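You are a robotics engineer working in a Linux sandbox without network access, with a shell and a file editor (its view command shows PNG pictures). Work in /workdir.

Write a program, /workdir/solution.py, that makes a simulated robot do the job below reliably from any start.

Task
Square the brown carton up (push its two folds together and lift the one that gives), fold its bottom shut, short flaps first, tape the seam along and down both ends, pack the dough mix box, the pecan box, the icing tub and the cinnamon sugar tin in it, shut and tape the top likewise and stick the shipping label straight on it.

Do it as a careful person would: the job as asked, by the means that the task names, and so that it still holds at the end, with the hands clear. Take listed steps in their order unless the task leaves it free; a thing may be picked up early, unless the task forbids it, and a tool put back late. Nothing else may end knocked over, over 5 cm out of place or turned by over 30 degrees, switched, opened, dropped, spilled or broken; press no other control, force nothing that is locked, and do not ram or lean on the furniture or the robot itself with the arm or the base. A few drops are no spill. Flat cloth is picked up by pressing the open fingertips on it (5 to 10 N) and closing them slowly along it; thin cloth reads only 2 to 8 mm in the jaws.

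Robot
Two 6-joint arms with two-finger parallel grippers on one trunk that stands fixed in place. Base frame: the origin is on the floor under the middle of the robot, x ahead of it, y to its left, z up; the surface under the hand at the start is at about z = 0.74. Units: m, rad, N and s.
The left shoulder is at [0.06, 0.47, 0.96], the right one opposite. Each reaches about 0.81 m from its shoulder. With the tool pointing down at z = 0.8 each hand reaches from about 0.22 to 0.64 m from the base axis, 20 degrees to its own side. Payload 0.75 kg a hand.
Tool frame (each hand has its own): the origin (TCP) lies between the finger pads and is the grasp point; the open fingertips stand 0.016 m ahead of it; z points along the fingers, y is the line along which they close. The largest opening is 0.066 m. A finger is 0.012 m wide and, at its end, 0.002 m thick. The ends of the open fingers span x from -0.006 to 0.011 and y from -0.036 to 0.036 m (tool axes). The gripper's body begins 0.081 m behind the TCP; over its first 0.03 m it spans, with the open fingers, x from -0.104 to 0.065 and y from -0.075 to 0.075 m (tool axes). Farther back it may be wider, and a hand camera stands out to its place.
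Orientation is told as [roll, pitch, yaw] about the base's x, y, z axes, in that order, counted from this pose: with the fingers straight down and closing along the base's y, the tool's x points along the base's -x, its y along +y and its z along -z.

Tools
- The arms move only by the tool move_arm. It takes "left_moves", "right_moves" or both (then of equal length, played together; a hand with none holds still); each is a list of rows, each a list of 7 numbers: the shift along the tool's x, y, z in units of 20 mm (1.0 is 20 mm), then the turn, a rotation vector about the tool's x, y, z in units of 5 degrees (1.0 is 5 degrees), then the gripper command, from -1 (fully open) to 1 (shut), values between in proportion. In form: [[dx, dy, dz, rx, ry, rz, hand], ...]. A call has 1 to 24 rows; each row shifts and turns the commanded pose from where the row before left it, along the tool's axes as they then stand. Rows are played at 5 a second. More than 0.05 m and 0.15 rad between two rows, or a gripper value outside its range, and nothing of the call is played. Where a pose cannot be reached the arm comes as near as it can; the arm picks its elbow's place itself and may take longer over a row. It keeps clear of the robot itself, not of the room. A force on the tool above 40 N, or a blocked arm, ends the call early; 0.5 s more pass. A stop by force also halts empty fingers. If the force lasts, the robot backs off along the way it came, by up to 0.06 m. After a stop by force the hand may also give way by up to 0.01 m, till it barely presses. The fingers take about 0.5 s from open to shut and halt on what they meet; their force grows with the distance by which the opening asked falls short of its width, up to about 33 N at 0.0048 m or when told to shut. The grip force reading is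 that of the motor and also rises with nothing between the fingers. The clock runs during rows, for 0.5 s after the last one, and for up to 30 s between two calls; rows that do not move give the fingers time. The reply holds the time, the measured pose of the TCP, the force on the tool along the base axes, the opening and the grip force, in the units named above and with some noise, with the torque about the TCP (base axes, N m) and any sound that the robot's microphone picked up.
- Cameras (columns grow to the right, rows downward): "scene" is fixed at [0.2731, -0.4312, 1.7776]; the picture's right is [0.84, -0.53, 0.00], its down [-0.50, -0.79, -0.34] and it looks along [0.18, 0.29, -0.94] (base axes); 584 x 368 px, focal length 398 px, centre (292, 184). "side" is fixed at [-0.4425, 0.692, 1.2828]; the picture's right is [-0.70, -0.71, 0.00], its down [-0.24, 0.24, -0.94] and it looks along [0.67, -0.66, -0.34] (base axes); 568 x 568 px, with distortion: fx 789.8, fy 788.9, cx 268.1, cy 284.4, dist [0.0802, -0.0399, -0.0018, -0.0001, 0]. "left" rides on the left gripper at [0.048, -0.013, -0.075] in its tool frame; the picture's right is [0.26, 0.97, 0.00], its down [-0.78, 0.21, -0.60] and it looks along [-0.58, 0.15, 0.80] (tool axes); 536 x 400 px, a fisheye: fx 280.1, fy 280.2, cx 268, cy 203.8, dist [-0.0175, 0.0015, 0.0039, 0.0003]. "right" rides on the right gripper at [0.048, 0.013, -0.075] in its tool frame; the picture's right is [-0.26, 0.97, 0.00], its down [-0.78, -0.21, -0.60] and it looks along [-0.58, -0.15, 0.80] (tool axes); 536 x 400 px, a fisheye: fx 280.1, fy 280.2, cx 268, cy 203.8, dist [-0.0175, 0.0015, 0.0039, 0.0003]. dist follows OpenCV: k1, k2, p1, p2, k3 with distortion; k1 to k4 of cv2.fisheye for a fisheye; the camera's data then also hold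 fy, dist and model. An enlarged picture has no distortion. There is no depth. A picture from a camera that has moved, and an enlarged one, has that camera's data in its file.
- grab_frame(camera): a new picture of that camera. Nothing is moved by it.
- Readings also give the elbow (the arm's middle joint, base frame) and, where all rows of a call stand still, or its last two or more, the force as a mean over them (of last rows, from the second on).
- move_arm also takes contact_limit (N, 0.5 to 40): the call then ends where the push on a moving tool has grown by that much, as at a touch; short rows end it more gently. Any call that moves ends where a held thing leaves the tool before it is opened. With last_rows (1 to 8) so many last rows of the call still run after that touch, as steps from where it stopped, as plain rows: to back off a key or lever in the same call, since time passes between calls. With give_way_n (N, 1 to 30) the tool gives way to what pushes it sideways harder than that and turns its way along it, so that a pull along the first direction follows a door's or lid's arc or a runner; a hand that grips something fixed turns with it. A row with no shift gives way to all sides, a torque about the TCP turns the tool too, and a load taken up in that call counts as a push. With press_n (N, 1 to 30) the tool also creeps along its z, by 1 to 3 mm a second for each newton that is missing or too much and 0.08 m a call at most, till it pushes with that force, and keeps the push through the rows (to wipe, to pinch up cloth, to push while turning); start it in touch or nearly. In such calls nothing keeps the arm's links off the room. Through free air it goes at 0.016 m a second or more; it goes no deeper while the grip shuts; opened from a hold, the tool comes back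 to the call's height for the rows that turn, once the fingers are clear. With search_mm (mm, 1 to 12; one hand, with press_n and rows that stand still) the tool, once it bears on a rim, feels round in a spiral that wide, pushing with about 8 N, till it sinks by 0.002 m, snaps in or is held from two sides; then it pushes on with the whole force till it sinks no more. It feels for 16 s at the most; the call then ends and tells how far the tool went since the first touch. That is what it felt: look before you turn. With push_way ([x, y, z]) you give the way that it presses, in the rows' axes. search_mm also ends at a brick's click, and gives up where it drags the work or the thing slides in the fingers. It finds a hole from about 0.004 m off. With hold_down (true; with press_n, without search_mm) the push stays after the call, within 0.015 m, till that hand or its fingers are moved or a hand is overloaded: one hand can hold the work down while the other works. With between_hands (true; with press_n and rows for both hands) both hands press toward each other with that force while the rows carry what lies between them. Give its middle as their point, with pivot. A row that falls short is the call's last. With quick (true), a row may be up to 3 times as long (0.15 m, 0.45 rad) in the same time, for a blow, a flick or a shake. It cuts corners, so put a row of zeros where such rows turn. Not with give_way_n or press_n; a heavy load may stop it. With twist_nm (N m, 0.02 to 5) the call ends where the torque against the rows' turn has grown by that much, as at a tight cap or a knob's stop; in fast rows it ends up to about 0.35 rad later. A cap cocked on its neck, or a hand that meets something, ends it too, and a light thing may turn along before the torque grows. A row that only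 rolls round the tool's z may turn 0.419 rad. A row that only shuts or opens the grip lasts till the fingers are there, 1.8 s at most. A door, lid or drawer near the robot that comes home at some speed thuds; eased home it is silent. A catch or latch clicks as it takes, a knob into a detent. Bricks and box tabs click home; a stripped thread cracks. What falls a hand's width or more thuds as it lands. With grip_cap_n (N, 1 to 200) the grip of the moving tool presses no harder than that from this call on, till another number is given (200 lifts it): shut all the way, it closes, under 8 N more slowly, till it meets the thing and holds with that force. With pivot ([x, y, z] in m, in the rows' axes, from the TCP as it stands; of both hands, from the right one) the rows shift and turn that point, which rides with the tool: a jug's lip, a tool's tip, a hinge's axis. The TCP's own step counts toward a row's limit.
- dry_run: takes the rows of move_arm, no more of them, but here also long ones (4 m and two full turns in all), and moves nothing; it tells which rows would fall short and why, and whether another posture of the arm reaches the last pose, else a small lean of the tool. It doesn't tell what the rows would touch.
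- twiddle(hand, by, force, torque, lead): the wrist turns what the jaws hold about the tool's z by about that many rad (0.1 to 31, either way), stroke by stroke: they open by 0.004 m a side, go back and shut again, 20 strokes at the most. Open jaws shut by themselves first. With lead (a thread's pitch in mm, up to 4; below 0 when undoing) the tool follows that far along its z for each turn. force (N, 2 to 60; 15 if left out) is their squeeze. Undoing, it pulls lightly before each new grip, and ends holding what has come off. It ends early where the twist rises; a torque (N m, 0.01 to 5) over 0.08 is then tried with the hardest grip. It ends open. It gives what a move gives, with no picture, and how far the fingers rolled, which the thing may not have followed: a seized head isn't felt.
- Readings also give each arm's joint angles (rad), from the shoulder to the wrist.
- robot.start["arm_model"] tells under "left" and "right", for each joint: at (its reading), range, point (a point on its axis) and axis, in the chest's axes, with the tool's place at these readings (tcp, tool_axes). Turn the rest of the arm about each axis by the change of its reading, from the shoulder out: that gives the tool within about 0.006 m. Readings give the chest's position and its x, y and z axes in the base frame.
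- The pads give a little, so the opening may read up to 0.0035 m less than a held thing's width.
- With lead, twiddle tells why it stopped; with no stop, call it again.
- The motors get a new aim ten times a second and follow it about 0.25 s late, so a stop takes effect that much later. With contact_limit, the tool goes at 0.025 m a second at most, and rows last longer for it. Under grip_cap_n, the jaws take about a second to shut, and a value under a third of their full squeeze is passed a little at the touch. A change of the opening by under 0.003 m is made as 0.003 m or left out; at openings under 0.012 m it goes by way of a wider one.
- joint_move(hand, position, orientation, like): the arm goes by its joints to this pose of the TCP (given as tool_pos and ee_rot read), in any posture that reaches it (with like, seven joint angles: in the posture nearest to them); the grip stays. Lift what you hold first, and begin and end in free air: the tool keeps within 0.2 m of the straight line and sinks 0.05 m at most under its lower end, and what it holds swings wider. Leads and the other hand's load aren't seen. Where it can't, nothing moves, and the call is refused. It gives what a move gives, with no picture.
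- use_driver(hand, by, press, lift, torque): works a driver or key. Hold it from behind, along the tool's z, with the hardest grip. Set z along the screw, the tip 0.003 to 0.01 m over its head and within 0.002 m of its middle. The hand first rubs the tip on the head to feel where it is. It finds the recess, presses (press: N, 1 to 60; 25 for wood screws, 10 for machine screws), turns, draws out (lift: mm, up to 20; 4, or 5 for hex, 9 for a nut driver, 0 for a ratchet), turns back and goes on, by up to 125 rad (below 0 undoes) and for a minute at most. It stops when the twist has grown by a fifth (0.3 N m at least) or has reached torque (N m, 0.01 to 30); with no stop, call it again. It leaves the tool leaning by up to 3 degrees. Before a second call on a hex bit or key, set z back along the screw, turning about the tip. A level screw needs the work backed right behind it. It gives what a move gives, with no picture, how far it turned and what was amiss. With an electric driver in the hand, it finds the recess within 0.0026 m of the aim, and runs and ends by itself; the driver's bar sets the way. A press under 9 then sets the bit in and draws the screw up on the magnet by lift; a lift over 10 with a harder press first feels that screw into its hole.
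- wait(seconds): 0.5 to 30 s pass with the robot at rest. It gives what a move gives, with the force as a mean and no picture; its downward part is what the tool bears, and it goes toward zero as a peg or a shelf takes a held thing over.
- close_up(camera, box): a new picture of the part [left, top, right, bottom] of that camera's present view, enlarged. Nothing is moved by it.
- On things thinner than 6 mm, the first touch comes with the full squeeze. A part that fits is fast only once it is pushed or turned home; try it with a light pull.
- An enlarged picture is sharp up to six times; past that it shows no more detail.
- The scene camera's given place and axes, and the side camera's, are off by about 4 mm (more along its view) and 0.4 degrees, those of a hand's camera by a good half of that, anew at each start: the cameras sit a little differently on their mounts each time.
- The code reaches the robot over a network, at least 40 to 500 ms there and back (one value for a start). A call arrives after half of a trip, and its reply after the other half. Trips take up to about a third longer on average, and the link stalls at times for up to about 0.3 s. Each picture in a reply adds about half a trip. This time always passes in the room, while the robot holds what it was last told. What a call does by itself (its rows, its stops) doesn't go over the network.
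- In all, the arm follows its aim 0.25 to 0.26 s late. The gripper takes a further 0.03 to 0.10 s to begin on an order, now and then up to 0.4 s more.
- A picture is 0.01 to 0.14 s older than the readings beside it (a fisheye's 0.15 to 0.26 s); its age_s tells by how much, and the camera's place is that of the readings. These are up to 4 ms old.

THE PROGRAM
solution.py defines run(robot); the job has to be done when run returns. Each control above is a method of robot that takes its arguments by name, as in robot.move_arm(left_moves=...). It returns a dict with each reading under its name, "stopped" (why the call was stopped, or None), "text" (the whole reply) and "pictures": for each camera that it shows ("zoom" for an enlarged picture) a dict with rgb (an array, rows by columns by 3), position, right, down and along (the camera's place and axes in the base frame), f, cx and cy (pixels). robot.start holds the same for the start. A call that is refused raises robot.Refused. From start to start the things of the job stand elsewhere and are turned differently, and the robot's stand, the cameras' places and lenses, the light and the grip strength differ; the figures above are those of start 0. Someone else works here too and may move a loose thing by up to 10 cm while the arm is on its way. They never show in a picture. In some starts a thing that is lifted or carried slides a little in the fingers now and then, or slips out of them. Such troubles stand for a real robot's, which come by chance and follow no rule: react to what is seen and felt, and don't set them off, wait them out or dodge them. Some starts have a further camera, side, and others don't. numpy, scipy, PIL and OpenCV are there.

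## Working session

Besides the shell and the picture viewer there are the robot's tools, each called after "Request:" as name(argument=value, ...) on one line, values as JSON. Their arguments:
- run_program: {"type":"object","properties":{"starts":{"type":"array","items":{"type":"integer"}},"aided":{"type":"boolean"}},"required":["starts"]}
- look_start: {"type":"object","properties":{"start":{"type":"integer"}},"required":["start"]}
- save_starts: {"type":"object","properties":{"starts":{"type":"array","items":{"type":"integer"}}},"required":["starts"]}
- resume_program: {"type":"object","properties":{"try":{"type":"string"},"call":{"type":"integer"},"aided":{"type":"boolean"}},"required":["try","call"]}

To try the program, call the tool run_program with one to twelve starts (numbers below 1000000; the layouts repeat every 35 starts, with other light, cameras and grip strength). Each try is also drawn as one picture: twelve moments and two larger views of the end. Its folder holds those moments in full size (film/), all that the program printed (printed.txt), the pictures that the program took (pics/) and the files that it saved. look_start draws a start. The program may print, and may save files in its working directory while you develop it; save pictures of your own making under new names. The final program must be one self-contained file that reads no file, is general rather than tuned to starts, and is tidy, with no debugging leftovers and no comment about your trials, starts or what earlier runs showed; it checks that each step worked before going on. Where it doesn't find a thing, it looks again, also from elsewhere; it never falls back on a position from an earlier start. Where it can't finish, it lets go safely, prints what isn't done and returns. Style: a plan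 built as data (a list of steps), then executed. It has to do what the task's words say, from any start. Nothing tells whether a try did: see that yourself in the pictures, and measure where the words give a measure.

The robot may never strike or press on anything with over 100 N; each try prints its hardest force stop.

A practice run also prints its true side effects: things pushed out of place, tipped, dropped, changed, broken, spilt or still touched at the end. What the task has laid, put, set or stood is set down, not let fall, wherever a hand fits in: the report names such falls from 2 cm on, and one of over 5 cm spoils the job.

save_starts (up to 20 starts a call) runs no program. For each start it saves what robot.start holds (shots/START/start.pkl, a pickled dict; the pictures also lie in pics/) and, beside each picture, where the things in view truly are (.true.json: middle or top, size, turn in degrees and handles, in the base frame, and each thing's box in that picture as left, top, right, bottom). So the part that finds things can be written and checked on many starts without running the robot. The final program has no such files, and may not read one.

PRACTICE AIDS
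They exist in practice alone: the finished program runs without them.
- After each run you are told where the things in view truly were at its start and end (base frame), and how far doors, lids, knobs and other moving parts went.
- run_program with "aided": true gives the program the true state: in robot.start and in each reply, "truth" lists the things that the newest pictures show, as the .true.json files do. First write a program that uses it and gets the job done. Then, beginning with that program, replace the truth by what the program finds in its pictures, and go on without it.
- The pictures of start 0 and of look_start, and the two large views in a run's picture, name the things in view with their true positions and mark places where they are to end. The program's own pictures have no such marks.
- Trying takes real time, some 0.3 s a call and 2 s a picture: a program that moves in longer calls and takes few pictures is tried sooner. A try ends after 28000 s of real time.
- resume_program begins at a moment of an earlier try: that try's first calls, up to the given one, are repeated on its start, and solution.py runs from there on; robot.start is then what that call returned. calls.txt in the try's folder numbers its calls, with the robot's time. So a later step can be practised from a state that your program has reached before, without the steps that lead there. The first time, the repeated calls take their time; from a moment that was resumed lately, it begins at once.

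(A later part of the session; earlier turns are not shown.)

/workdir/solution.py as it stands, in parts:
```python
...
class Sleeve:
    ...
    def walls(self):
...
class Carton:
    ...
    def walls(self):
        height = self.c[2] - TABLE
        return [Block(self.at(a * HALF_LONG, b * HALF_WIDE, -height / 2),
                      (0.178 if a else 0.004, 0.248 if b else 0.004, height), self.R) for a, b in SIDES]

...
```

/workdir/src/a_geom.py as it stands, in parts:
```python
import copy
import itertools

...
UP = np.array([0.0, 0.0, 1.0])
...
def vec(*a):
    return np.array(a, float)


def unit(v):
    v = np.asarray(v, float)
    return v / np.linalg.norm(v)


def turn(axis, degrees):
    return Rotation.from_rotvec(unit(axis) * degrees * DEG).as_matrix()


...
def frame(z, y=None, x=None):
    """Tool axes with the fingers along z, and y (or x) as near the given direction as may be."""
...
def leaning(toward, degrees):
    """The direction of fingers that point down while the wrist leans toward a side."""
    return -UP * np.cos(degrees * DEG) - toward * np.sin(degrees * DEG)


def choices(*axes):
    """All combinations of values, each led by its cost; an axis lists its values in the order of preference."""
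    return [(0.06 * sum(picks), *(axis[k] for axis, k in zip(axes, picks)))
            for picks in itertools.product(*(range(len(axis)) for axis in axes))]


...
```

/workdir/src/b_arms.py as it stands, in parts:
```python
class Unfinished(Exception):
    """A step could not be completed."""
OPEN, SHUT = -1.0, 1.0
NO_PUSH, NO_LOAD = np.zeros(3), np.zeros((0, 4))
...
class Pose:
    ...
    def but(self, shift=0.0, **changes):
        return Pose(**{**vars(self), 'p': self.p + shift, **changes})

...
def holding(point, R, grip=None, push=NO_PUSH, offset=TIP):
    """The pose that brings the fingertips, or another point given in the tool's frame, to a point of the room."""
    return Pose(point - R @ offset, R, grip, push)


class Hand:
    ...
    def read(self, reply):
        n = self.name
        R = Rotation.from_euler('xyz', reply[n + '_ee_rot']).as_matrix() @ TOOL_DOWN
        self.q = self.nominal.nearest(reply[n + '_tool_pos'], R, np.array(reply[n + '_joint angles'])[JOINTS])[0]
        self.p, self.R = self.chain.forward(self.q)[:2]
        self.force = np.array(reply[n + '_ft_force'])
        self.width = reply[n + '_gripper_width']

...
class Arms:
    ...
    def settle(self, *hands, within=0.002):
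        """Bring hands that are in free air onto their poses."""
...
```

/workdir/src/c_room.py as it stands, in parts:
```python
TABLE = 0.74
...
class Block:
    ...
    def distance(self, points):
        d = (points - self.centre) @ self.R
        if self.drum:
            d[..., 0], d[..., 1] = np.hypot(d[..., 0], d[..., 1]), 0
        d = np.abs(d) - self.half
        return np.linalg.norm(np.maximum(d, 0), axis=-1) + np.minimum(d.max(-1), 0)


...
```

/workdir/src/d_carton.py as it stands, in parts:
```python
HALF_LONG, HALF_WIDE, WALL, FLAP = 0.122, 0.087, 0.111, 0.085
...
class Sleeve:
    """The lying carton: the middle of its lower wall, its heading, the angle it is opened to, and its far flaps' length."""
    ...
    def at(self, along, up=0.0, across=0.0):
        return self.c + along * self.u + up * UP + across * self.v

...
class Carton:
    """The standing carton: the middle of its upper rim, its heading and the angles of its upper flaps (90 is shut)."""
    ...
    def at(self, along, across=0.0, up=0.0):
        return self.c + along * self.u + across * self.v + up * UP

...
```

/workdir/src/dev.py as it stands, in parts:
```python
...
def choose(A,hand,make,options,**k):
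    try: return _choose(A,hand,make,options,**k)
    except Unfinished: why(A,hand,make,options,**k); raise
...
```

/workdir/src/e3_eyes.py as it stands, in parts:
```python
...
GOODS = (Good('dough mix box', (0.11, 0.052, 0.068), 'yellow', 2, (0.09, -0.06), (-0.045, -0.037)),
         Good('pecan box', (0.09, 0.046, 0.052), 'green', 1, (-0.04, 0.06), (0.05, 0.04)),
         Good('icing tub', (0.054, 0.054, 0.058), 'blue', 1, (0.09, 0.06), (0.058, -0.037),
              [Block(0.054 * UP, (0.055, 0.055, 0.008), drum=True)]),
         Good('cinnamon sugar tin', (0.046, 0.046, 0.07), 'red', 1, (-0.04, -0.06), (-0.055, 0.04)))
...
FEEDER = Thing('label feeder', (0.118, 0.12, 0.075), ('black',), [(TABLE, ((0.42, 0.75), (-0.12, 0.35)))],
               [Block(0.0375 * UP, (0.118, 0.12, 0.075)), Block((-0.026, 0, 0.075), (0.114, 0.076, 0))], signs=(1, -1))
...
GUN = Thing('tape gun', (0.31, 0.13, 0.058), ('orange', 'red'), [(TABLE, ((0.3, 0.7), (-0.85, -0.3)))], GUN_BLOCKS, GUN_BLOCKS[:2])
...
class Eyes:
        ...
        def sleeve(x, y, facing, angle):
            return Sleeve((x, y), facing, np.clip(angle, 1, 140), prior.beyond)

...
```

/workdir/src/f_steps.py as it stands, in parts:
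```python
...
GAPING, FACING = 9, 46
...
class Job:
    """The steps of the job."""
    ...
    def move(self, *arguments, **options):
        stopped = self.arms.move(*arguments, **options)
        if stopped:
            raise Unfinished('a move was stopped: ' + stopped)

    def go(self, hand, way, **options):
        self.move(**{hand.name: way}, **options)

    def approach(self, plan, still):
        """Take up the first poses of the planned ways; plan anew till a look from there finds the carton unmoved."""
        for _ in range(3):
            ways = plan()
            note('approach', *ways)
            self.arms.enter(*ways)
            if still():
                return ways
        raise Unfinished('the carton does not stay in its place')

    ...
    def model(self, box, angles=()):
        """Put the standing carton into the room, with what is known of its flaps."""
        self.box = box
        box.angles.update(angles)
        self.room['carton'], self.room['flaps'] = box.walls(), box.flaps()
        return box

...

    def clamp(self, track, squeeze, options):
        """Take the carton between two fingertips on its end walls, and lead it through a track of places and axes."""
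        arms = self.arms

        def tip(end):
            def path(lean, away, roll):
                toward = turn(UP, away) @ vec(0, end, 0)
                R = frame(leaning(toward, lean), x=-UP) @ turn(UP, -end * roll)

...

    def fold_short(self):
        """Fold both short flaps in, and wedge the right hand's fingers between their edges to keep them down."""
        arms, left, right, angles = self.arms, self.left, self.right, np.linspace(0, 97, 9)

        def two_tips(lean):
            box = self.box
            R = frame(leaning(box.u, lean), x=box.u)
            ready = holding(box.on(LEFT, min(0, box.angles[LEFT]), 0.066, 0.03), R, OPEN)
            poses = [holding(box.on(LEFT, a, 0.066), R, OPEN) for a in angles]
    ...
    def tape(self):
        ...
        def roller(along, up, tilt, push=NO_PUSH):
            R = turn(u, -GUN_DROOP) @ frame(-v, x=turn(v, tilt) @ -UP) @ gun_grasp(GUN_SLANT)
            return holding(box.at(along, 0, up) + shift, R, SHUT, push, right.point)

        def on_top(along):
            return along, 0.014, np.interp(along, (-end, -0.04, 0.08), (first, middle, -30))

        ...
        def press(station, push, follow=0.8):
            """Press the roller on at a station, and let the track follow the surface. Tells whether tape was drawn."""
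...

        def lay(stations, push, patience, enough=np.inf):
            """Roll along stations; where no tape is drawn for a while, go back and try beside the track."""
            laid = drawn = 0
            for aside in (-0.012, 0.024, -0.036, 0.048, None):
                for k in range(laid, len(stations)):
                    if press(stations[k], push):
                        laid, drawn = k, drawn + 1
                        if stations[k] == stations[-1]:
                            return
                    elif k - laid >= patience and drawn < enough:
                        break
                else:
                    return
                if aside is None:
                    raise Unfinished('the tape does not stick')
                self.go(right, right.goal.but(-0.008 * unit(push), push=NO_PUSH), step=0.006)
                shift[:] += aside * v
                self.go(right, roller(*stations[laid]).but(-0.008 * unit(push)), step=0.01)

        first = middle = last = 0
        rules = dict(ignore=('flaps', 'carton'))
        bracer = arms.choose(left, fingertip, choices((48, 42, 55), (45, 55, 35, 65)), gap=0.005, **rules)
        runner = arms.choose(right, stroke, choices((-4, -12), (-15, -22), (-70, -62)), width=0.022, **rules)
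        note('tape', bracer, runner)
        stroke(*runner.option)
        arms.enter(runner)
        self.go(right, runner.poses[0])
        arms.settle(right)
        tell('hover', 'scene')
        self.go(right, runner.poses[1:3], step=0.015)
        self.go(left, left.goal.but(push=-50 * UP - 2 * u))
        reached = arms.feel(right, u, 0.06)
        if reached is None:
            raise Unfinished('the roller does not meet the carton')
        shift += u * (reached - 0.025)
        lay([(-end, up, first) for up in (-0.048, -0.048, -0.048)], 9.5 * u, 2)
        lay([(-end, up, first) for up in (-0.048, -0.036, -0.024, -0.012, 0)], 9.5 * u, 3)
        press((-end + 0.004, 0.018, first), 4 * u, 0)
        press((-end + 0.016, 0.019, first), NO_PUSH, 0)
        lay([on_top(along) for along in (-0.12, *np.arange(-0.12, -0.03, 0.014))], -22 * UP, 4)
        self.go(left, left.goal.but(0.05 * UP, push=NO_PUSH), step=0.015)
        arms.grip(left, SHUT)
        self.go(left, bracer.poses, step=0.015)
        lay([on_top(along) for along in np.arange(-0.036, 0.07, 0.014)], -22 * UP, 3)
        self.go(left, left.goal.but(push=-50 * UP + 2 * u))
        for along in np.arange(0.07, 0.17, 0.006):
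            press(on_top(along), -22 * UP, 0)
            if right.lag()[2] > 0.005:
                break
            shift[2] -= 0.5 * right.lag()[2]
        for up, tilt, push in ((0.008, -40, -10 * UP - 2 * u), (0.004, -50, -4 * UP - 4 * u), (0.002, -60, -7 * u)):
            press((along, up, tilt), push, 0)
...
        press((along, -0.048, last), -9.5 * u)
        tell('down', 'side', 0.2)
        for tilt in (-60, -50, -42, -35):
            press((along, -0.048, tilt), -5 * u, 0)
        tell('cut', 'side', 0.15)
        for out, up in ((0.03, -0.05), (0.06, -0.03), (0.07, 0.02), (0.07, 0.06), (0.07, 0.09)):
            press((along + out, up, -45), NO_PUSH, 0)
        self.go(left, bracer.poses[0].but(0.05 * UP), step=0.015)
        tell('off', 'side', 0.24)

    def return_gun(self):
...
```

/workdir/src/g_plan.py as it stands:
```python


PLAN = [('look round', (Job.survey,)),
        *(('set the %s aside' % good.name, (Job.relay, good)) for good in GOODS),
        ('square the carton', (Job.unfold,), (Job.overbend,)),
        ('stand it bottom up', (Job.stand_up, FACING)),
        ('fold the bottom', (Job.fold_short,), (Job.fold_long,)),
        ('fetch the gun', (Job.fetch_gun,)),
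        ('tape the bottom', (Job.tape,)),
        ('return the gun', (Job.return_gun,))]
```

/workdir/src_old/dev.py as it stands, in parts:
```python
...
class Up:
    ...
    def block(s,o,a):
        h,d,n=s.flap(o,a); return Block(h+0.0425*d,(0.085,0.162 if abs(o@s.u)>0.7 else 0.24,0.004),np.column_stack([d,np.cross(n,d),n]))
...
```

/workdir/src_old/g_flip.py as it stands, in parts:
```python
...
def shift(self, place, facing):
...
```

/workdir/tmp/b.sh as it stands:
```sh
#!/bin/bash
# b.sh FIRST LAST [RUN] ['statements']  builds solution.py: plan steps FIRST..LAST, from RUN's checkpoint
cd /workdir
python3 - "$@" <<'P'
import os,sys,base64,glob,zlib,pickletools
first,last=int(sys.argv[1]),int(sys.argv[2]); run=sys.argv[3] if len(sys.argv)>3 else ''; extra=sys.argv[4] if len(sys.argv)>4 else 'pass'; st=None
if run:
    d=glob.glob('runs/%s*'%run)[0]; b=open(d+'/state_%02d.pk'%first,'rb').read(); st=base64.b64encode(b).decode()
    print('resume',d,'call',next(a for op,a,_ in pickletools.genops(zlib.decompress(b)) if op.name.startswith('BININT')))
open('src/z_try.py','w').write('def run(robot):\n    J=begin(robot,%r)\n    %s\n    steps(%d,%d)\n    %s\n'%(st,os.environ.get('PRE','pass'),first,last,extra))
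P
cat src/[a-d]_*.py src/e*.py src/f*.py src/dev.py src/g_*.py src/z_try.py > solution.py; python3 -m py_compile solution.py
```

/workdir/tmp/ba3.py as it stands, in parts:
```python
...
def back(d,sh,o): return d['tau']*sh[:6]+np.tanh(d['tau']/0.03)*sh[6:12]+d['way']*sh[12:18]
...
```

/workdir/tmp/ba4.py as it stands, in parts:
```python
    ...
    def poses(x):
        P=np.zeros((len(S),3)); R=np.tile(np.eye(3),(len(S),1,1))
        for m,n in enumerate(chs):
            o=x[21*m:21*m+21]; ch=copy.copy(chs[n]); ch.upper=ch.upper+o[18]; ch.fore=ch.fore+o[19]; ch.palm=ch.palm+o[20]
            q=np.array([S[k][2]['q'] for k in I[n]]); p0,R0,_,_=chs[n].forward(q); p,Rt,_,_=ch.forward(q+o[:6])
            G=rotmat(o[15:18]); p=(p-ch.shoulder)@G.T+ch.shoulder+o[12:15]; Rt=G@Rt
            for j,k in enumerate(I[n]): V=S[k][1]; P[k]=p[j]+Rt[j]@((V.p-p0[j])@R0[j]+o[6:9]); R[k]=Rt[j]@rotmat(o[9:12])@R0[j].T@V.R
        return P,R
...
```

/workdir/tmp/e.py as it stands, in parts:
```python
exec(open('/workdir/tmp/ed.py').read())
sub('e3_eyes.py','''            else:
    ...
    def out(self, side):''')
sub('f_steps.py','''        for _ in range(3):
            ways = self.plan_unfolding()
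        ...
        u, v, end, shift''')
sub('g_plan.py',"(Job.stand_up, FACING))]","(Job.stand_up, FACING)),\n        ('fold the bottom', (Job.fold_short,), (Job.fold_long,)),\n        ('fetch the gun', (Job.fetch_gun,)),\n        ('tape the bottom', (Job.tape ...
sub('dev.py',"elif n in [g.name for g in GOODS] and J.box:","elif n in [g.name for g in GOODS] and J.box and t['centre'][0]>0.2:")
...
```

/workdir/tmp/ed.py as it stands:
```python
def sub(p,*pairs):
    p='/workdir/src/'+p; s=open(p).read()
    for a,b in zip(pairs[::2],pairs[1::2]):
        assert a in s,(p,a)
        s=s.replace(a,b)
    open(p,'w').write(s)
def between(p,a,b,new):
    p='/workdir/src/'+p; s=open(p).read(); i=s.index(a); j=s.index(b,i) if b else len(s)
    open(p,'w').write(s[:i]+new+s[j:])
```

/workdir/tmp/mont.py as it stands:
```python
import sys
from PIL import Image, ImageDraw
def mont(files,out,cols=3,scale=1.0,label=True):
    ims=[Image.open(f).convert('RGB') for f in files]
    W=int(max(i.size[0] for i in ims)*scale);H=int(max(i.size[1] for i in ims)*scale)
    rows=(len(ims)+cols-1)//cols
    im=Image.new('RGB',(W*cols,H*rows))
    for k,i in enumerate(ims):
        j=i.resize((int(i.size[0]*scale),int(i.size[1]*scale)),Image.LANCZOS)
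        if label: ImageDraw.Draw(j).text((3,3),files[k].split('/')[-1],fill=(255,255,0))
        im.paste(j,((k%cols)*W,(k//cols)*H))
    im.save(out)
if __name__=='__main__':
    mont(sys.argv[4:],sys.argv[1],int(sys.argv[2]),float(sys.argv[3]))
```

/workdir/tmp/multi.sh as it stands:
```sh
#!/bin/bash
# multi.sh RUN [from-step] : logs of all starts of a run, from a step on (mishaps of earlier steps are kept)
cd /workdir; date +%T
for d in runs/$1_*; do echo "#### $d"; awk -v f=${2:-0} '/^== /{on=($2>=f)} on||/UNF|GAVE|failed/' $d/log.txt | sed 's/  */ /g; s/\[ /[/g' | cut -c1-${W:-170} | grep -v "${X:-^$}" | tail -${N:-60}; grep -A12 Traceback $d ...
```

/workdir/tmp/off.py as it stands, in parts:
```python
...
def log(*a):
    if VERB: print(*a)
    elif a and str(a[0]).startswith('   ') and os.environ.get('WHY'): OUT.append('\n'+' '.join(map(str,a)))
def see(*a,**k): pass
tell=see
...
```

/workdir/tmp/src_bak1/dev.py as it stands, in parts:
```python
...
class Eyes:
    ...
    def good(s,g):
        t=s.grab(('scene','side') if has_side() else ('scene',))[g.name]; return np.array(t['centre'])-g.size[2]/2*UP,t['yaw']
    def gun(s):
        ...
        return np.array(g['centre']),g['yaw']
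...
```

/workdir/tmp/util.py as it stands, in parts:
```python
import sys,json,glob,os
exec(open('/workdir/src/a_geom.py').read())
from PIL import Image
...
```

View /workdir/tmp/a.png

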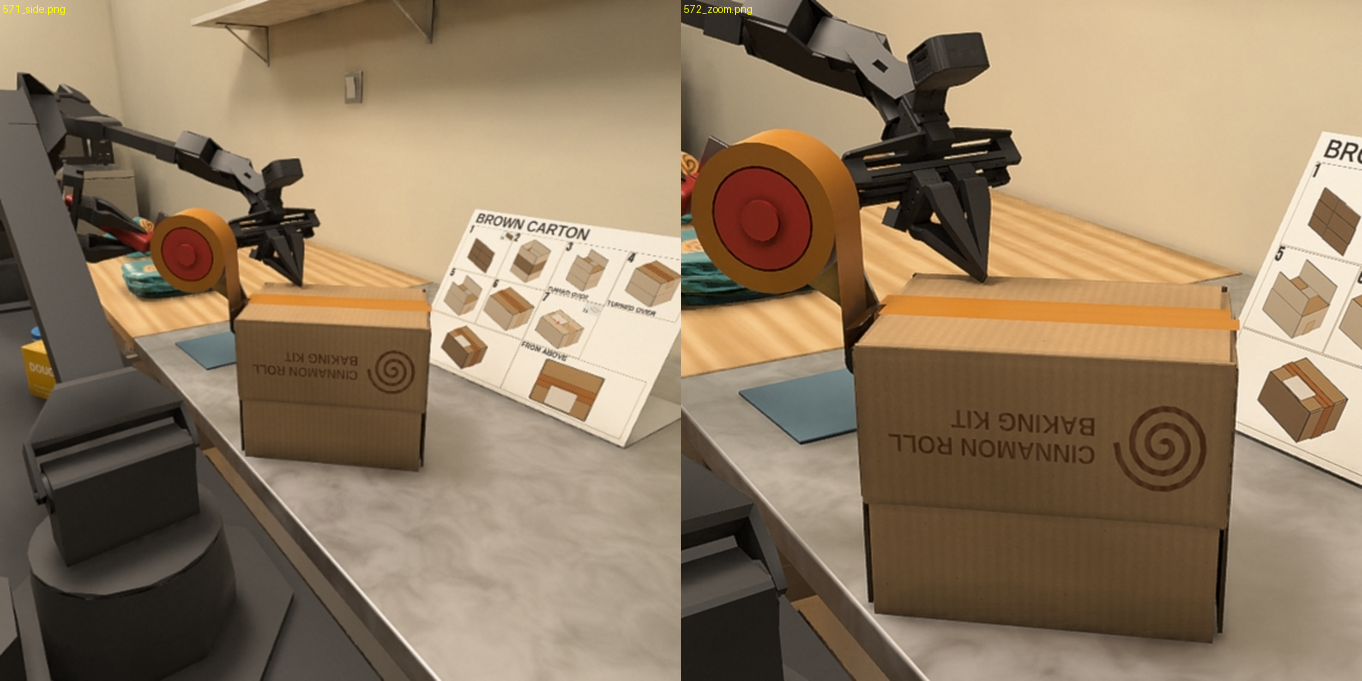

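```bash
cd /workdir; python3 - <<'E'
exec(open('/workdir/tmp/ed.py').read())
between('f_steps.py',"        def lay(stations, push","        first = middle = last = 0",'''        def lay(stations, push, enough=np.inf):
            """Roll along stations; where no tape is drawn for a while, go back and try beside the track."""
            laid = 0
            for aside in (-0.012, 0.024, -0.036, 0.048, None):
                for k in range(laid, len(stations)):
                    if press(stations[k], push):
                        laid, enough = k, enough - 1
                    elif k - laid >= 3 and enough > 0:
                        break
                else:
                    return
                if aside is None:
                    raise Unfinished('the tape does not stick')
                self.go(right, right.goal.but(-0.008 * unit(push), push=NO_PUSH), step=0.006)
                shift[:] += aside * v
                self.go(right, roller(*stations[laid]).but(-0.008 * unit(push)), step=0.01)

''')
sub('f_steps.py',"""        lay([(-end, up, first) for up in (-0.048, -0.048, -0.048)], 9.5 * u, 2)
        lay([(-end, up, first) for up in (-0.048, -0.036, -0.024, -0.012, 0)], 9.5 * u, 3)
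""","""        lay([(-end, -0.048, first)] * 4, 9.5 * u, 1)
        lay([(-end, up, first) for up in (-0.048, -0.036, -0.024, -0.012, 0)], 9.5 * u, 1)
""","""        lay([on_top(along) for along in (-0.12, *np.arange(-0.12, -0.03, 0.014))], -22 * UP, 4)
""","""        press(on_top(-0.12), -22 * UP)
        lay([on_top(along) for along in np.arange(-0.12, -0.03, 0.014)], -22 * UP)
""","0.07, 0.014)], -22 * UP, 3)","0.07, 0.014)], -22 * UP)",
"""        for up, tilt, push in ((0.008, -40, -10 * UP - 2 * u), (0.004, -50, -4 * UP - 4 * u), (0.002, -60, -7 * u)):
            press((along, up, tilt), push, 0)
        lay([(along, up, last) for up in (0.002, 0.002, 0.002, -0.008, -0.018, -0.028, -0.038)], -9.5 * u, 3, 2)
        press((along, -0.048, last), -9.5 * u)
""","""        drawn = sum(press((along, up, tilt), push, 0) for up, tilt, push in (
            (0.008, -40, -10 * UP - 2 * u), (0.004, -50, -4 * UP - 4 * u), (0.002, -60, -7 * u)))
        drawn += sum(press((along, 0.002, last), -9.5 * u) for _ in range(2))
        lay([(along, up, last) for up in (0.002, -0.01, -0.022, -0.034, -0.046)], -9.5 * u, 2 - drawn)
""")
E
PRE='ATTEMPTS=1; globals().update(locals())' tmp/b.sh 9 10 100 'walls()'
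```

```text
resume runs/100_start13 call 426
```

Request:
resume_program(try="100_start13", call=426, aided=true)

```text
start 13: the program ran to its end; ended at 788 s after 109 calls; force stops 0; side effects: kit mix is still touched; kit pecans is still touched; kit icing is still touched; kit sugar is still touched; picture: runs/103_start13/film.png
truly, at the start (base frame, m): brown carton middle [0.442, -0.15, 0.742], turned -77.0 degrees; dough mix box middle [0.39, 0.265, 0.779], turned 5.0 degrees; brown carton inside top [0.394, -0.161, 0.828], turned -77.0 degrees; pecan box middle [0.489, 0.177, 0.771], turned 5.0 degrees; icing tub middle [0.369, 0.174, 0.774], turned 2.0 degrees; cinnamon sugar tin middle [0.505, 0.27, 0.78], turned 2.0 degrees; shipping label middle [0.599, 0.118, 0.815], turned -87.0 degrees; packing board middle [0.435, 0.221, 0.742], turned 2.0 degrees; brown carton left bottom flap middle [0.342, -0.138, 0.749], turned to 0.0 degrees (shut 90.0, open 0.0); brown carton front bottom flap middle [0.346, -0.173, 0.742], turned to 0.0 degrees (shut 90.0, open 0.0); brown carton left wall middle [0.434, -0.116, 0.749], turned to 2.0 degrees (shut 90.0, open 0.0); label feeder middle [0.625, 0.119, 0.777], turned -87.0 degrees; brown carton back bottom flap middle [0.385, -0.338, 0.752], turned to 0.0 degrees (shut 90.0, open 0.0); brown carton left top flap middle [0.526, -0.094, 0.749], turned to 0.0 degrees (shut 90.0, open 0.0); brown carton front top flap middle [0.538, -0.127, 0.742], turned to 0.0 degrees (shut 90.0, open 0.0); brown carton back wall middle [0.481, -0.315, 0.752], turned to 178.0 degrees (shut 90.0, open 0.0)
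truly, at the end (base frame, m): brown carton middle [0.359, -0.243, 0.881], turned -41.0 degrees; dough mix box middle [0.089, -0.057, 0.867], turned -60.0 degrees; brown carton inside top [0.416, -0.178, 0.931], turned -41.0 degrees; pecan box middle [-0.042, 0.062, 0.859], turned -90.0 degrees; icing tub middle [0.087, 0.061, 0.862], turned -58.0 degrees; cinnamon sugar tin middle [-0.043, -0.058, 0.868], turned -118.0 degrees; shipping label middle [0.599, 0.118, 0.815], turned -87.0 degrees; brown carton right wall middle [0.506, -0.255, 0.881], turned to 92.1 degrees (shut 90.0, open 0.0); brown carton left wall middle [0.322, -0.096, 0.881], turned to 92.1 degrees (shut 90.0, open 0.0); brown carton right bottom flap middle [0.472, -0.229, 0.933], turned to 90.0 degrees (shut 90.0, open 0.0); brown carton left bottom flap middle [0.355, -0.123, 0.933], turned to 90.0 degrees (shut 90.0, open 0.0); red tape gun middle [0.511, -0.527, 0.769], turned 26.0 degrees; brown carton right top flap middle [0.506, -0.256, 0.787], turned to 0.0 degrees (shut 90.0, open 0.0); brown carton front bottom flap middle [0.388, -0.211, 0.937], turned to 90.2 degrees (shut 90.0, open 0.0); brown carton left top flap middle [0.322, -0.096, 0.787], turned to -0.0 degrees (shut 90.0, open 0.0); brown carton back bottom flap middle [0.44, -0.141, 0.937], turned to 90.3 degrees (shut 90.0, open 0.0)
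truly, parts that move: brown carton left bottom flap turns from 90 (shut) to 0 (open) degrees: 0 at the start, 0 to 90 on the way, 90 at the end; brown carton front bottom flap turns from 90 (shut) to 0 (open) degrees: 0 at the start, 0 to 90.3 on the way, 90.2 at the end; brown carton left wall turns from 90 (shut) to 0 (open) degrees: 2 at the start, 2 to 92.1 on the way, 92.1 at the end; brown carton back bottom flap turns from 90 (shut) to 0 (open) degrees: 0 at the start, 0 to 90.3 on the way, 90.3 at the end; brown carton left top flap turns from 90 (shut) to 0 (open) degrees: 0 at the start, 0 to 0 on the way, -0 at the end; brown carton front top flap turns from 90 (shut) to 0 (open) degrees: 0 at the start, 0 to 0.2 on the way, 0.2 at the end; brown carton back wall turns from 90 (shut) to 0 (open) degrees: 178 at the start, 87.9 to 178 on the way, 87.9 at the end; brown carton right bottom flap turns from 90 (shut) to 0 (open) degrees: 90 at the start, 90 to 90 on the way, 90 at the end
```

```bash
cd /workdir; N=32 tmp/multi.sh 103 7; python3 tmp/mont.py tmp/a.png 2 1.2 $(ls runs/103_start13/pics/*.png | tail -2)
```

```text
19:57:26
#### runs/103_start13
0.070 0.014 #477 vuz[-4 87 11] lag[4 3 1] w21.8 *rip GUN-15,111,161/t90
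0.076 0.014 #478 vuz[-5 93 11] lag[5 3 1] w21.8 GUN-15,119,161/t90
0.082 0.014 #479 vuz[-4 99 11] lag[4 3 1] w21.8 GUN-15,125,160/t90
0.088 0.014 #480 vuz[-4 105 10] lag[4 3 1] w21.8 *rip GUN-14,132,160/t90
0.094 0.014 #481 vuz[-4 110 10] lag[4 4 1] w22.0 GUN-14,137,160/t90
0.100 0.014 #482 vuz[-4 115 10] lag[4 5 1] w22.0 GUN-14,143,159/t90
0.106 0.014 #483 vuz[-4 121 9] lag[4 5 1] w22.1 GUN-14,149,159/t90
0.112 0.014 #484 vuz[-4 128 8] lag[4 4 1] w22.1 GUN-15,156,159/t90
0.118 0.014 #485 vuz[-6 151 -3] lag[6 -13 12] w21.6 GUN-16,172,146/t90
0.118 0.008 #486 vuz[-5 139 -8] lag[5 -1 11] w21.7 GUN-14,188,135/t90
0.118 0.004 #487 vuz[-2 134 -9] lag[2 4 8] w21.7 GUN-11,208,122/t91
0.118 0.002 #488 vuz[0 131 -9] lag[0 7 6] w21.8 *rip GUN-8,226,105/t92
0.118 0.002 #489 vuz[1 129 -10] lag[-1 9 7] w22.2 *rip GUN-5,242,85/t93
0.118 0.002 #490 vuz[1 125 -12] lag[-1 6 9] w22.6 BOX357,-243,881/y-41/t90 GUN-6,240,82/t92
0.118 0.002 #491 vuz[2 124 -12] lag[-2 2 9] w22.6 BOX359,-243,881/y-41/t90 GUN-6,238,82/t92
0.118 -0.010 #492 vuz[2 124 -22] lag[-2 1 7] w22.6 GUN-8,237,73/t92
0.118 -0.022 #493 vuz[1 124 -33] lag[-1 0 6] w22.7 *rip GUN-8,237,61/t92
0.118 -0.034 #494 vuz[1 124 -46] lag[-1 0 7] w22.7 GUN-8,237,49/t92
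0.118 -0.046 #495 vuz[1 124 -58] lag[-1 0 7] w22.7 GUN-8,237,36/t92
down #497 vuz[1 124 -58] lag[-1 0 7] w22.7 
0.118 -0.048 #498 vuz[-1 122 -61] lag[1 2 8] w22.7 GUN-9,218,50/t91
0.118 -0.048 #499 vuz[-1 120 -60] lag[1 4 7] w22.7 GUN-10,197,66/t91
0.118 -0.048 #500 vuz[0 125 -56] lag[0 -1 3] w22.6 GUN-12,183,80/t91
0.118 -0.048 #501 vuz[1 130 -54] lag[-1 -7 1] w22.6 GUN-12,171,88/t91
cut #502 vuz[1 130 -54] lag[-1 -7 1] w22.6 
0.148 -0.050 #503 vuz[-4 156 -59] lag[4 -2 4] w22.6 GUN-14,221,73/t90
0.178 -0.030 #504 vuz[-3 186 -39] lag[3 -2 4] w22.6 GUN-13,251,93/t90
0.188 0.020 #505 vuz[-3 196 11] lag[3 -2 4] w22.6 *snap GUN-12,261,143/t90
0.188 0.060 #506 vuz[-1 195 51] lag[1 -1 4] w22.6 GUN-11,261,182/t90
0.188 0.090 #507 vuz[-1 196 82] lag[1 -2 3] w22.6 GUN-11,262,213/t90
off #509 vuz[-1 196 82] lag[1 -2 3] w22.6 
== 10 return the gun #509
```

View /workdir/tmp/a.png

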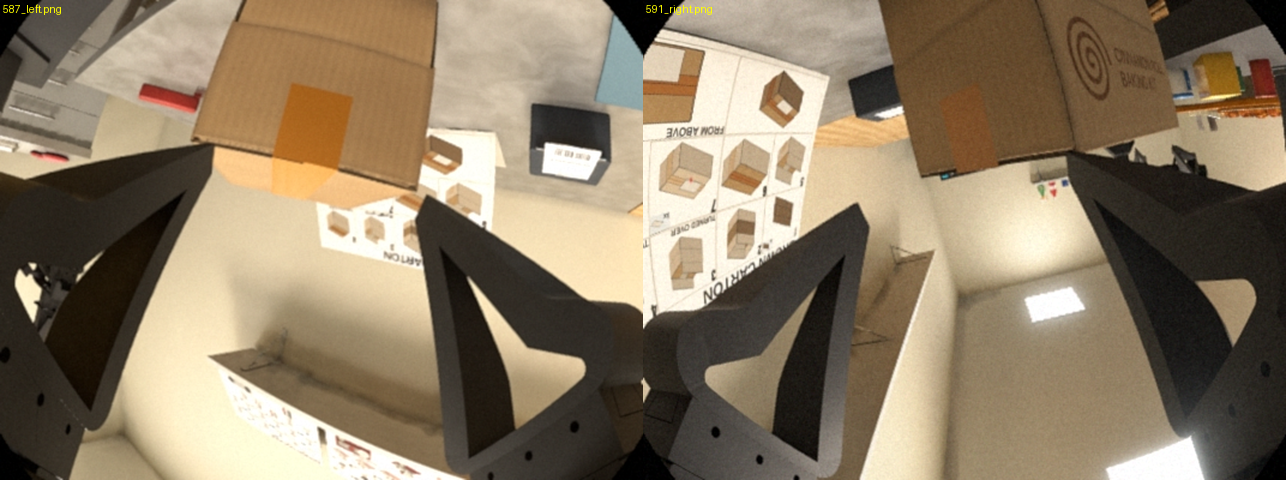

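```bash
cd /workdir
cat tmp/off.py; tail -8 runs/086*/solution.py | cut -c1-250; sed 's/  */ /g' runs/086*/log.txt | cut -c1-170 | head -30; sed -n 1,30p src/e1_lens.py | grep -n "PARK\|SURVEY"
```

```text
# offline kinematic run over layouts:  [S='[..]'] [V=1] python3 tmp/off.py 'statements'   (J has the layout's inventory)
import sys,pickle,os,time
os.chdir('/workdir/tmp'); open('log.txt','w').close()
exec(open('../solution.py').read())
VERB=int(os.environ.get('V',0)); OUT=[]
def log(*a):
    if VERB: print(*a)
    elif a and str(a[0]).startswith('   ') and os.environ.get('WHY'): OUT.append('\n'+' '.join(map(str,a)))
def see(*a,**k): pass
tell=see
def note(tag,*ways): OUT.append(tag+' '+','.join('%s%.1f'%(short(w.option),w.merit) for w in ways))
APART=[9,'']
def put(h,pose,q):
    h.goal,h.goal_q,h.p,h.R,h.q=pose,q,pose.p,pose.R,q; h.width=max(0,(1-pose.grip)*0.033)
def play(A,paths,**o):
    for k in range(len(next(iter(paths.values())))):
        for h,P in paths.items():
            q,room=h.chain.nearest(P[k].p,P[k].R,h.q)
            if room<0.02 or abs(q[4])<0.12 or np.abs(q-h.q).max()>0.7: OUT.append('!%s room%.2f q%s'%(h.name[0],room,np.round(q/DEG).astype(int)))
            put(h,P[k],q)
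        (a,ra),(b,rb)=(balls(h,h.q,h.width) for h in A.hands)
        d=(np.linalg.norm(a[:,None]-b,axis=-1)-ra[:,None]-rb).min()
        if d<APART[0]: APART[:]=d,OUT[-1].split()[0] if OUT else ''
def jump(A,h,q):
    p,R,_,_=h.chain.forward(q); put(h,Pose(p,R,h.goal.grip),q); return True
def feel(A,h,w,m,*a,**k):
    A.go(h,h.goal.but(w*m*0.42)); return m*0.42
Arms.play=play; Arms.jump=jump; Arms.take=lambda A,r:None; Arms.wait=lambda *a:None; Arms.feel=feel
class Rb:
    start=pickle.load(open('../shots/24/start.pkl','rb'))
    def wait(**k): pass
Cameras.look=lambda *a,**k:None
def watch(E,point,radius,free):
    E.park(*free)
    for h in free: E.peek(h,point,0.46,h.side*vec(130,115,145))
Eyes.watch=watch; Job.check_grip=lambda *a:None
def lying(E,prior,free): E.watch(prior.at(-0.04,0.05),0.3,free); E.room['carton']=prior.walls(); return copy.copy(prior)
def standing(E,prior,free): E.watch(prior.c-0.03*UP,0.3,free); return prior
def find(E,thing,*a,**k): return E.note(thing,*E.places[thing.name])
Eyes.lying=lying; Eyes.standing=standing; Eyes.find=find
def squared():
    J.unfold(); J.sleeve.angle=92; J.park(*J.arms.hands); J.room['carton']=J.sleeve.walls(); OUT.clear(); APART[:]=9,''
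def stood(h=0.937,a=(0,0,0,0),d=(0,0,0)): J.model(Carton(vec(*J.place,h)+(*d[:2],0),FACING+d[2],a))
INV=pickle.load(open('inv.pkl','rb'))
for s in eval(os.environ.get('S','range(35)')):
    OUT.clear(); APART[:]=9,''; t=time.time(); J=Job(Rb); E=J.eyes; E.places=dict(INV[s]); E.edge=max(E.places.pop('edge'),E.places['carton'][0][0]-0.21)
    E.places.setdefault('tape gun',None); E.places['tape gun']=E.places['tape gun'] or (vec(0.5,-0.7,TABLE),0)
    E.furnish(); J.park(*J.arms.hands)
    for th in (FLAT,GUN,FEEDER,*GOODS): E.find(th)
    foot,facing=E.places['carton']; J.sleeve=Sleeve(foot+0.085*heading(facing+90),facing,2); J.place=max(0.39,J.sleeve.c[0]-0.08),-0.175
    if not os.environ.get('GOODS'):
        for g in GOODS: E.note(g,g.waiting,60)
    try: exec(sys.argv[1])
    except Unfinished as e: OUT.append('UNF '+str(e))
    print(s,' '.join(OUT)[:int(os.environ.get('W',300))],'|%.0f %s %.0fs'%(APART[0]*1000,APART[1],time.time()-t))
        T=A.robot.close_up(camera=cam,box=[float(x) for x in (*(c-k),*(c+k))]).get('truth',[])
    b=brief(T).split(); new=[x for x in b if x not in LAST]; LAST[:]=b or LAST
    log('%s #%d vuz%s lag%s w%.1f'%(tag,CALLS[0],np.round((P-B.c)@B.R*1000).astype(int),np.round(h.lag()@B.R*1000).astype(int),h.width*1000),A.heard.replace('heard: ','*'),' '.join(new)); A.heard=''
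def run(robot):
    J=begin(robot,301,(SHUT,SHUT),(90,90,90,90))
    try:
        J.box=Carton((0.41,-0.19,0.937),6,(90,)*4); J.tip_over(); J.stand_up(0)
    except Unfinished as e: log('UNF',e)
 box [ 0.41 -0.1878 0.937 ] 6 [90, 89.8, 90.1, 90.1] top 0.937
clamp l (97, 10, -30) m1.53 q[ 49 36 114 -30 -75 -15] | r (97, 10, -10) m1.34 q[ -15 34 110 66 112 -157]
touch #323 |l e[8 3 0] F[-2 15 4] w0 |r e[0 0 1] F[ -2 -13 -2] w0 BOX312,-183,881/y-93/t90 Fb90 Kb90 lb90 lw92 rb90
k3 #325 |l e[10 5 -6] F[ 7 4 -11] w0 |r e[-3 3 -1] F[ 7 -14 -10] w0 BOX307,-175,893/y-96/t91
k5 #327 |l e[12 7 -4] F[ 9 2 -10] w0 |r e[-3 4 -1] F[ 9 -13 -9] w0 BOX303,-174,940/y-96/t111
k7 #329 |l e[14 8 -4] F[ 9 3 -10] w0 |r e[-4 6 2] F[ 3 -12 4] w0 BOX305,-173,952/y-96/t120
k9 #331 |l e[6 3 2] F[-6 18 7] w0 |r e[ 3 -3 7] F[ -7 -13 10] w0 BOX380,-177,958/y-91/t141
k11 #333 |l e[ 3 3 -3] F[-10 21 5] w0 |r e[ 0 -3 -1] F[-12 -12 6] w0 BOX458,-173,928/y-90/t173
free #335 |l e[-1 0 -2] F[ 9 -8 -9] w0 |r e[-1 2 -2] F[ 5 0 -7] w0 BOX467,-170,915/y-91/t180
 lying [0.467, -0.17, 0.915] -91.0 180
T1 r (15, 1, -0.01, 25, 91) m1.96 q[ 77 -10 135 -84 53 34]
pinch #350 |r e[ 1 -1 4] F[-1 0 -6] w4 BOX473,-170,918/y-91/t177 Ft-15
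carried #353 |r e[ 0 0 -1] F[-15 -12 -3] w2 BOX468,-130,810/y-41/t90
stood #361 |r e[-2 1 -1] F[14 10 3] w40 BOX462,-122,797/y-41/t90 Kb90
3:PARK = vec(0, -35, 125, 0, 80, 0) * DEG
4:SURVEY = np.array([(75, 0, 125, -60, 65, -25), (25, 35, 70, 0, 80, -100), (15, 25, 90, -130, -50, -50),
```

```bash
cd /workdir; python3 - <<'E'
exec(open('/workdir/tmp/ed.py').read())
between('f_steps.py',"    def clamp(self, track","    def fold_short",'''    def clamping(self, track, squeeze, options):
        """Ways for two fingertips that take the carton by its end walls, and lead it through places and axes."""
        def fingertip(end):
            def path(lean, away, roll):
                toward = turn(UP, away) @ vec(0, end, 0)
                R = frame(leaning(toward, lean), x=-UP) @ turn(UP, -end * roll)

                def pose(middle, axes, out, push=0):
                    u = end * axes[:, 1]
                    return holding(middle + (HALF_LONG + out) * u, axes @ R, SHUT, -push * u)

                return ([pose(*track[0], 0.05).but(0.04 * UP), pose(*track[0], 0.025), pose(*track[0], 0)]
                        + [pose(*stop, 0, squeeze) for stop in track]
                        + [pose(*track[-1], 0.02), pose(*track[-1], 0.05).but(0.04 * UP)])
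            return path

        return [self.arms.choose(hand, fingertip(hand.side), options, ignore=('carton', 'flaps')) for hand in self.arms.hands]

    def clamp(self, plan):
        ways = self.approach(plan, self.stands_still)
        self.move(*(way.poses[1] for way in ways))
        self.arms.settle(*self.arms.hands)
        self.move(*(way.poses[2:4] for way in ways), step=0.008)
        see('touch', None)
        self.move(*(way.poses[3:-2] for way in ways), step=0.006, spin=3)
        see('led', None)
        self.move(*(way.poses[-2:] for way in ways), step=0.008)

    def sliding(self, box, goal):
        track = [(box.c + (goal.c - box.c) * t - 0.025 * UP, turn(UP, box.facing + (goal.facing - box.facing) * t))
                 for t in np.linspace(0, 1, 5)]
        return self.clamping(track, 5, choices((40, 32, 50), (0, -20, 20, -40), (0, 180)))

    def tipping(self, box):
        lever = vec(-HALF_WIDE - 0.048, 0, WALL + FLAP - 0.03)

        def stop(angle):
            R = turn(vec(0, 1, 0), angle)
            ahead = max(0, ((R - turn(vec(0, 1, 0), 50)) @ lever)[0])
            middle = box.at(0, -0.048 + ahead, TABLE - box.c[2] + (R @ lever)[2] + 0.003 * (angle > 0))
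            return middle, box.R @ turn(vec(0, 1, 0), min(angle, 48))

        return self.clamping([stop(angle) for angle in np.linspace(0, 90, 10)], 12, choices((97,), (0, -10, 10, 20), (-30, -20, -10)))

    def clearance(self, blocks):
        """How far some blocks keep from the feeder and the gun."""
        corners = np.concatenate([block.corners() for block in blocks])
        points = ((corners[:, None] + corners) / 2).reshape(-1, 3)
        return min(block.distance(points).min() for thing in (FEEDER, GUN) for block in self.room[thing.name])

    def swivel(self):
        """Slide and turn the carton to where both hands reach its ends with level fingers."""
        self.model(self.eyes.standing(self.box, self.arms.hands))
        found = []
        for cost, ahead, aside, facing in sorted(choices((0.01, -0.01, 0.03), (-0.015, -0.04, -0.065, 0.01), (6, 14, -2))):
            goal = Carton(vec(*self.place, self.box.c[2]) + (ahead, aside, 0), facing, self.box.angles.values())
            clear = min(self.clearance(goal.walls() + Sleeve(goal.at(0, 0.053), facing, 90, 0).walls()) / 0.025, 1)
            if clear > 0 and not (found and max(found)[0] > 4.5 - cost):
                with contextlib.suppress(Unfinished):
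                    found.append((sum(way.merit for way in self.tipping(goal)) + clear - cost, len(found), goal))
        if not found:
            raise Unfinished('there is no room to turn the carton over')
        goal = max(found)[2]
        log('   goal', goal.c, goal.facing, self.eyes.edge, max(found)[0])
        self.clamp(lambda: self.sliding(self.box, goal))
        self.model(goal)

    def tip_over(self):
        """Lay the carton on its far wall, with its open top toward the robot."""
        self.model(self.eyes.standing(self.box, self.arms.hands))
        self.clamp(lambda: self.tipping(self.box))
        self.sleeve = Sleeve(self.box.at(0, 0.053), self.box.facing, 90, 0)
        self.room['carton'], self.room['flaps'] = self.sleeve.walls(), []
        self.sleeve = self.eyes.lying(self.sleeve, self.arms.hands)

''')
sub('a_geom.py',"import copy\n","import contextlib\nimport copy\n")
sub('f_steps.py',"""        tell('down', 'side', 0.2)
        for tilt in (-60, -50, -42, -35):
            press((along, -0.048, tilt), -5 * u, 0)
        tell('cut', 'side', 0.15)
        for out, up in ((0.03, -0.05), (0.06, -0.03), (0.07, 0.02), (0.07, 0.06), (0.07, 0.09)):
            press((along + out, up, -45), NO_PUSH, 0)
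""","""        self.go(right, [roller(along + out, up, tilt) for out, up, tilt in (
            (0.02, -0.048, last), (0.04, -0.045, -50), (0.06, -0.03, -45), (0.07, 0.09, -45))], step=0.012)
""","        tell('off', 'side', 0.24)\n","        tell('off')\n","        tell('hover', 'scene')\n","")
sub('g_plan.py',"(Job.return_gun,))]","""(Job.return_gun,)),
        ('swivel', (Job.swivel,)),
        ('tip over', (Job.tip_over,)),
        ('stand it top up', (Job.stand_up, FACING)),
        ('open the top wide', (Job.splay,)),
        *(('pack the %s' % good.name, (Job.pack, good)) for good in GOODS)]""")
E
tmp/b.sh 0 0; sed -i 's/^tell=see/tell=see\nif os.environ.get("GOAL"): log=lambda *a: OUT.append(" ".join(map(str,a))) if "goal" in str(a[0]) else None/' tmp/off.py; GOAL=1 W=330 python3 tmp/off.py 'stood(0.937,(90,)*4,(0.02,0,5)); J.swivel(); J.tip_over(); J.stand_up(46)' | sed 's/approach//g'
```

```text
0    goal [ 0.38  -0.165  0.937] -2 0.2500000000000001 2.7469510340828207  (40,0,0)2.0,(40,-20,0)1.9  (97,10,-30)1.5,(97,-10,-30)0.6  (15,1,-0.01,25,91)2.0 |51  4s
1    goal [ 0.38  -0.165  0.937] -2 0.22000000000000006 2.7469510340828207  (40,0,0)2.0,(40,-20,0)1.9  (97,10,-30)1.5,(97,-10,-30)0.6  (15,1,-0.01,25,91)2.0 |51  4s
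2    goal [ 0.38  -0.165  0.937] -2 0.27000000000000013 2.7469510340828207  (40,0,0)2.0,(40,-20,0)1.9  (97,10,-30)1.5,(97,-10,-30)0.6  (15,1,-0.01,25,91)2.0 |51  4s
3    goal [ 0.38  -0.165  0.937] -2 0.2600000000000001 2.7469510340828207  (40,0,0)2.0,(40,-20,0)1.9  (97,10,-30)1.5,(97,-10,-30)0.6  (15,1,-0.01,25,91)2.0 |51  4s
4    goal [ 0.38  -0.165  0.937] -2 0.27000000000000013 2.7469510340828207  (40,0,0)2.0,(40,-20,0)1.9  (97,10,-30)1.5,(97,-10,-30)0.6  (15,1,-0.01,25,91)2.0 |51  4s
5    goal [ 0.451 -0.165  0.937] 14 0.28000000000000014 3.2868108188814142  (40,0,0)2.0,(40,-40,0)1.8  (97,0,-30)1.7,(97,-10,-10)1.0  (-10,1,-0.01,25,91)1.8 |42  3s
6    goal [ 0.38  -0.165  0.937] -2 0.23000000000000007 2.7469510340828207  (40,0,0)2.0,(40,-20,0)1.9  (97,10,-30)1.5,(97,-10,-30)0.6  (15,1,-0.01,25,91)2.0 |51  4s
7    goal [ 0.446 -0.19   0.937] 14 0.2897812353929937 3.233986132049163  (40,0,0)2.0,(40,-40,0)1.8  (97,0,-30)1.6,(97,-10,-10)0.7  (-10,1,-0.01,25,87)1.7 |38  3s
8    goal [ 0.38  -0.165  0.937] -2 0.2550000000000001 2.7469510340828207  (40,0,0)2.0,(40,-20,0)1.9  (97,10,-30)1.5,(97,-10,-30)0.6  (15,1,-0.01,25,91)2.0 |51  4s
9    goal [ 0.382 -0.165  0.937] -2 0.30000000000000016 2.732421295720967  (40,0,0)2.0,(40,-20,0)1.9  (97,10,-30)1.5,(97,-10,-30)0.6  (15,1,-0.01,25,91)2.0 |51  4s
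10    goal [ 0.38  -0.165  0.937] -2 0.22000000000000006 2.7469510340828207  (40,0,0)2.0,(40,-20,0)1.9  (97,10,-30)1.5,(97,-10,-30)0.6  (15,1,-0.01,25,91)2.0 |51  4s
11    goal [ 0.38  -0.165  0.937] -2 0.20500000000000004 2.7469510340828207  (40,0,0)2.0,(40,-20,0)1.9  (97,10,-30)1.5,(97,-10,-30)0.6  (15,1,-0.01,25,91)2.0 |51  4s
12    goal [ 0.38  -0.165  0.937] -2 0.22100038116628576 2.7469510340828207  (40,0,0)2.0,(40,-20,0)1.9  (97,10,-30)1.5,(97,-10,-30)0.6  (15,1,-0.01,25,91)2.0 |51  4s
13    goal [ 0.38  -0.165  0.937] -2 0.28000000000000014 2.7469510340828207  (40,0,0)2.0,(40,-20,0)1.9  (97,10,-30)1.5,(97,-10,-30)0.6  (15,1,-0.01,25,91)2.0 |51  4s
14    goal [ 0.38  -0.165  0.937] -2 0.21500000000000005 2.7469510340828207  (40,0,0)2.0,(40,-20,0)1.9  (97,10,-30)1.5,(97,-10,-30)0.6  (15,1,-0.01,25,91)2.0 |51  4s
15    goal [ 0.38  -0.165  0.937] -2 0.22000000000000006 2.7469510340828207  (40,0,0)2.0,(40,-20,0)1.9  (97,10,-30)1.5,(97,-10,-30)0.6  (15,1,-0.01,25,91)2.0 |51  4s
16    goal [ 0.38  -0.165  0.937] -2 0.2500000000000001 2.7469510340828207  (40,0,0)2.0,(40,-20,0)1.9  (97,10,-30)1.5,(97,-10,-30)0.6  (15,1,-0.01,25,91)2.0 |51  4s
17    goal [ 0.38  -0.165  0.937] -2 0.27000000000000013 2.7469510340828207  (40,0,0)2.0,(40,-20,0)1.9  (97,10,-30)1.5,(97,-10,-30)0.6  (15,1,-0.01,25,91)2.0 |51  4s
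18    goal [ 0.38  -0.165  0.937] -2 0.28000000000000014 2.7469510340828207  (40,0,0)2.0,(40,-20,0)1.9  (97,10,-30)1.5,(97,-10,-30)0.6  (15,1,-0.01,25,91)2.0 |51  4s
19    goal [ 0.4324 -0.165   0.937 ] 14 0.31500000000000017 2.8574020746087987  (40,0,0)2.0,(32,-20,0)1.8  (97,0,-30)1.7,(97,-10,-10)0.6  (5,1,-0.01,35,91)1.8 |68  4s
20    goal [ 0.38  -0.165  0.937] -2 0.22840823813355096 2.7469510340828207  (40,0,0)2.0,(40,-20,0)1.9  (97,10,-30)1.5,(97,-10,-30)0.6  (15,1,-0.01,25,91)2.0 |51  4s
21    goal [ 0.38  -0.165  0.937] -2 0.23000000000000007 2.7469510340828207  (40,0,0)2.0,(40,-20,0)1.9  (97,10,-30)1.5,(97,-10,-30)0.6  (15,1,-0.01,25,91)2.0 |51  4s
22    goal [ 0.38  -0.165  0.937] -2 0.27000000000000013 2.7469510340828207  (40,0,0)2.0,(40,-20,0)1.9  (97,10,-30)1.5,(97,-10,-30)0.6  (15,1,-0.01,25,91)2.0 |51  4s
23    goal [ 0.38  -0.165  0.937] -2 0.21500000000000005 2.7469510340828207  (40,0,0)2.0,(40,-20,0)1.9  (97,10,-30)1.5,(97,-10,-30)0.6  (15,1,-0.01,25,91)2.0 |51  4s
24    goal [ 0.38  -0.165  0.937] -2 0.21500000000000005 2.7469510340828207  (40,0,0)2.0,(40,-20,0)1.9  (97,10,-30)1.5,(97,-10,-30)0.6  (15,1,-0.01,25,91)2.0 |51  4s
25    goal [ 0.38  -0.165  0.937] -2 0.20500000000000004 2.7469510340828207  (40,0,0)2.0,(40,-20,0)1.9  (97,10,-30)1.5,(97,-10,-30)0.6  (15,1,-0.01,25,91)2.0 |51  4s
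26    goal [ 0.38  -0.165  0.937] -2 0.24417028641839447 2.7469510340828207  (40,0,0)2.0,(40,-20,0)1.9  (97,10,-30)1.5,(97,-10,-30)0.6  (15,1,-0.01,25,91)2.0 |51  4s
27    goal [ 0.46  -0.165  0.937] 14 0.31500000000000017 3.2851542027076075  (40,0,0)2.0,(40,-40,0)1.8  (97,0,-30)1.7,(97,-10,-10)1.0  (5,1,-0.01,35,87)1.7 |68  3s
28    goal [ 0.38  -0.165  0.937] -2 0.21000000000000005 2.7469510340828207  (40,0,0)2.0,(40,-20,0)1.9  (97,10,-30)1.5,(97,-10,-30)0.6  (15,1,-0.01,25,91)2.0 |51  4s
29    goal [ 0.383 -0.165  0.937] -2 0.28500000000000014 2.725369937956433  (40,0,0)2.0,(40,-20,0)1.9  (97,10,-30)1.5,(97,-10,-30)0.6  (15,1,-0.01,25,91)2.0 |51  3s
30    goal [ 0.4531 -0.165   0.937 ] 14 0.3750000000000002 3.310076699115007  (40,0,0)2.0,(40,-40,0)1.8  (97,0,-30)1.7,(97,-10,-10)1.0  (-10,1,-0.01,25,91)1.8 |42  3s
31    goal [ 0.425 -0.165  0.937] 14 0.3168415604403526 2.8177627595735943  (40,0,0)2.0,(40,-40,0)1.8  (97,0,-30)1.7,(97,-10,-10)0.4  (5,1,-0.01,35,91)1.8 |71  3s
32    goal [ 0.38  -0.165  0.937] -2 0.20000000000000004 2.7469510340828207  (40,0,0)2.0,(32,-20,0)1.8  (97,10,-30)1.5,(97,-10,-30)0.6  (15,1,-0.01,25,91)2.0 |51  4s
33    goal [ 0.38  -0.165  0.937] -2 0.2650000000000001 2.7469510340828207  (40,0,0)2.0,(40,-20,0)1.9  (97,10,-30)1.5,(97,-10,-30)0.6  (15,1,-0.01,25,91)2.0 |51  3s
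34    goal [ 0.38  -0.165  0.937] -2 0.28500000000000014 2.7469510340828207  (40,0,0)2.0,(40,-20,0)1.9  (97,10,-30)1.5,(97,-10,-30)0.6  (15,1,-0.01,25,91)2.0 |51  3s
```

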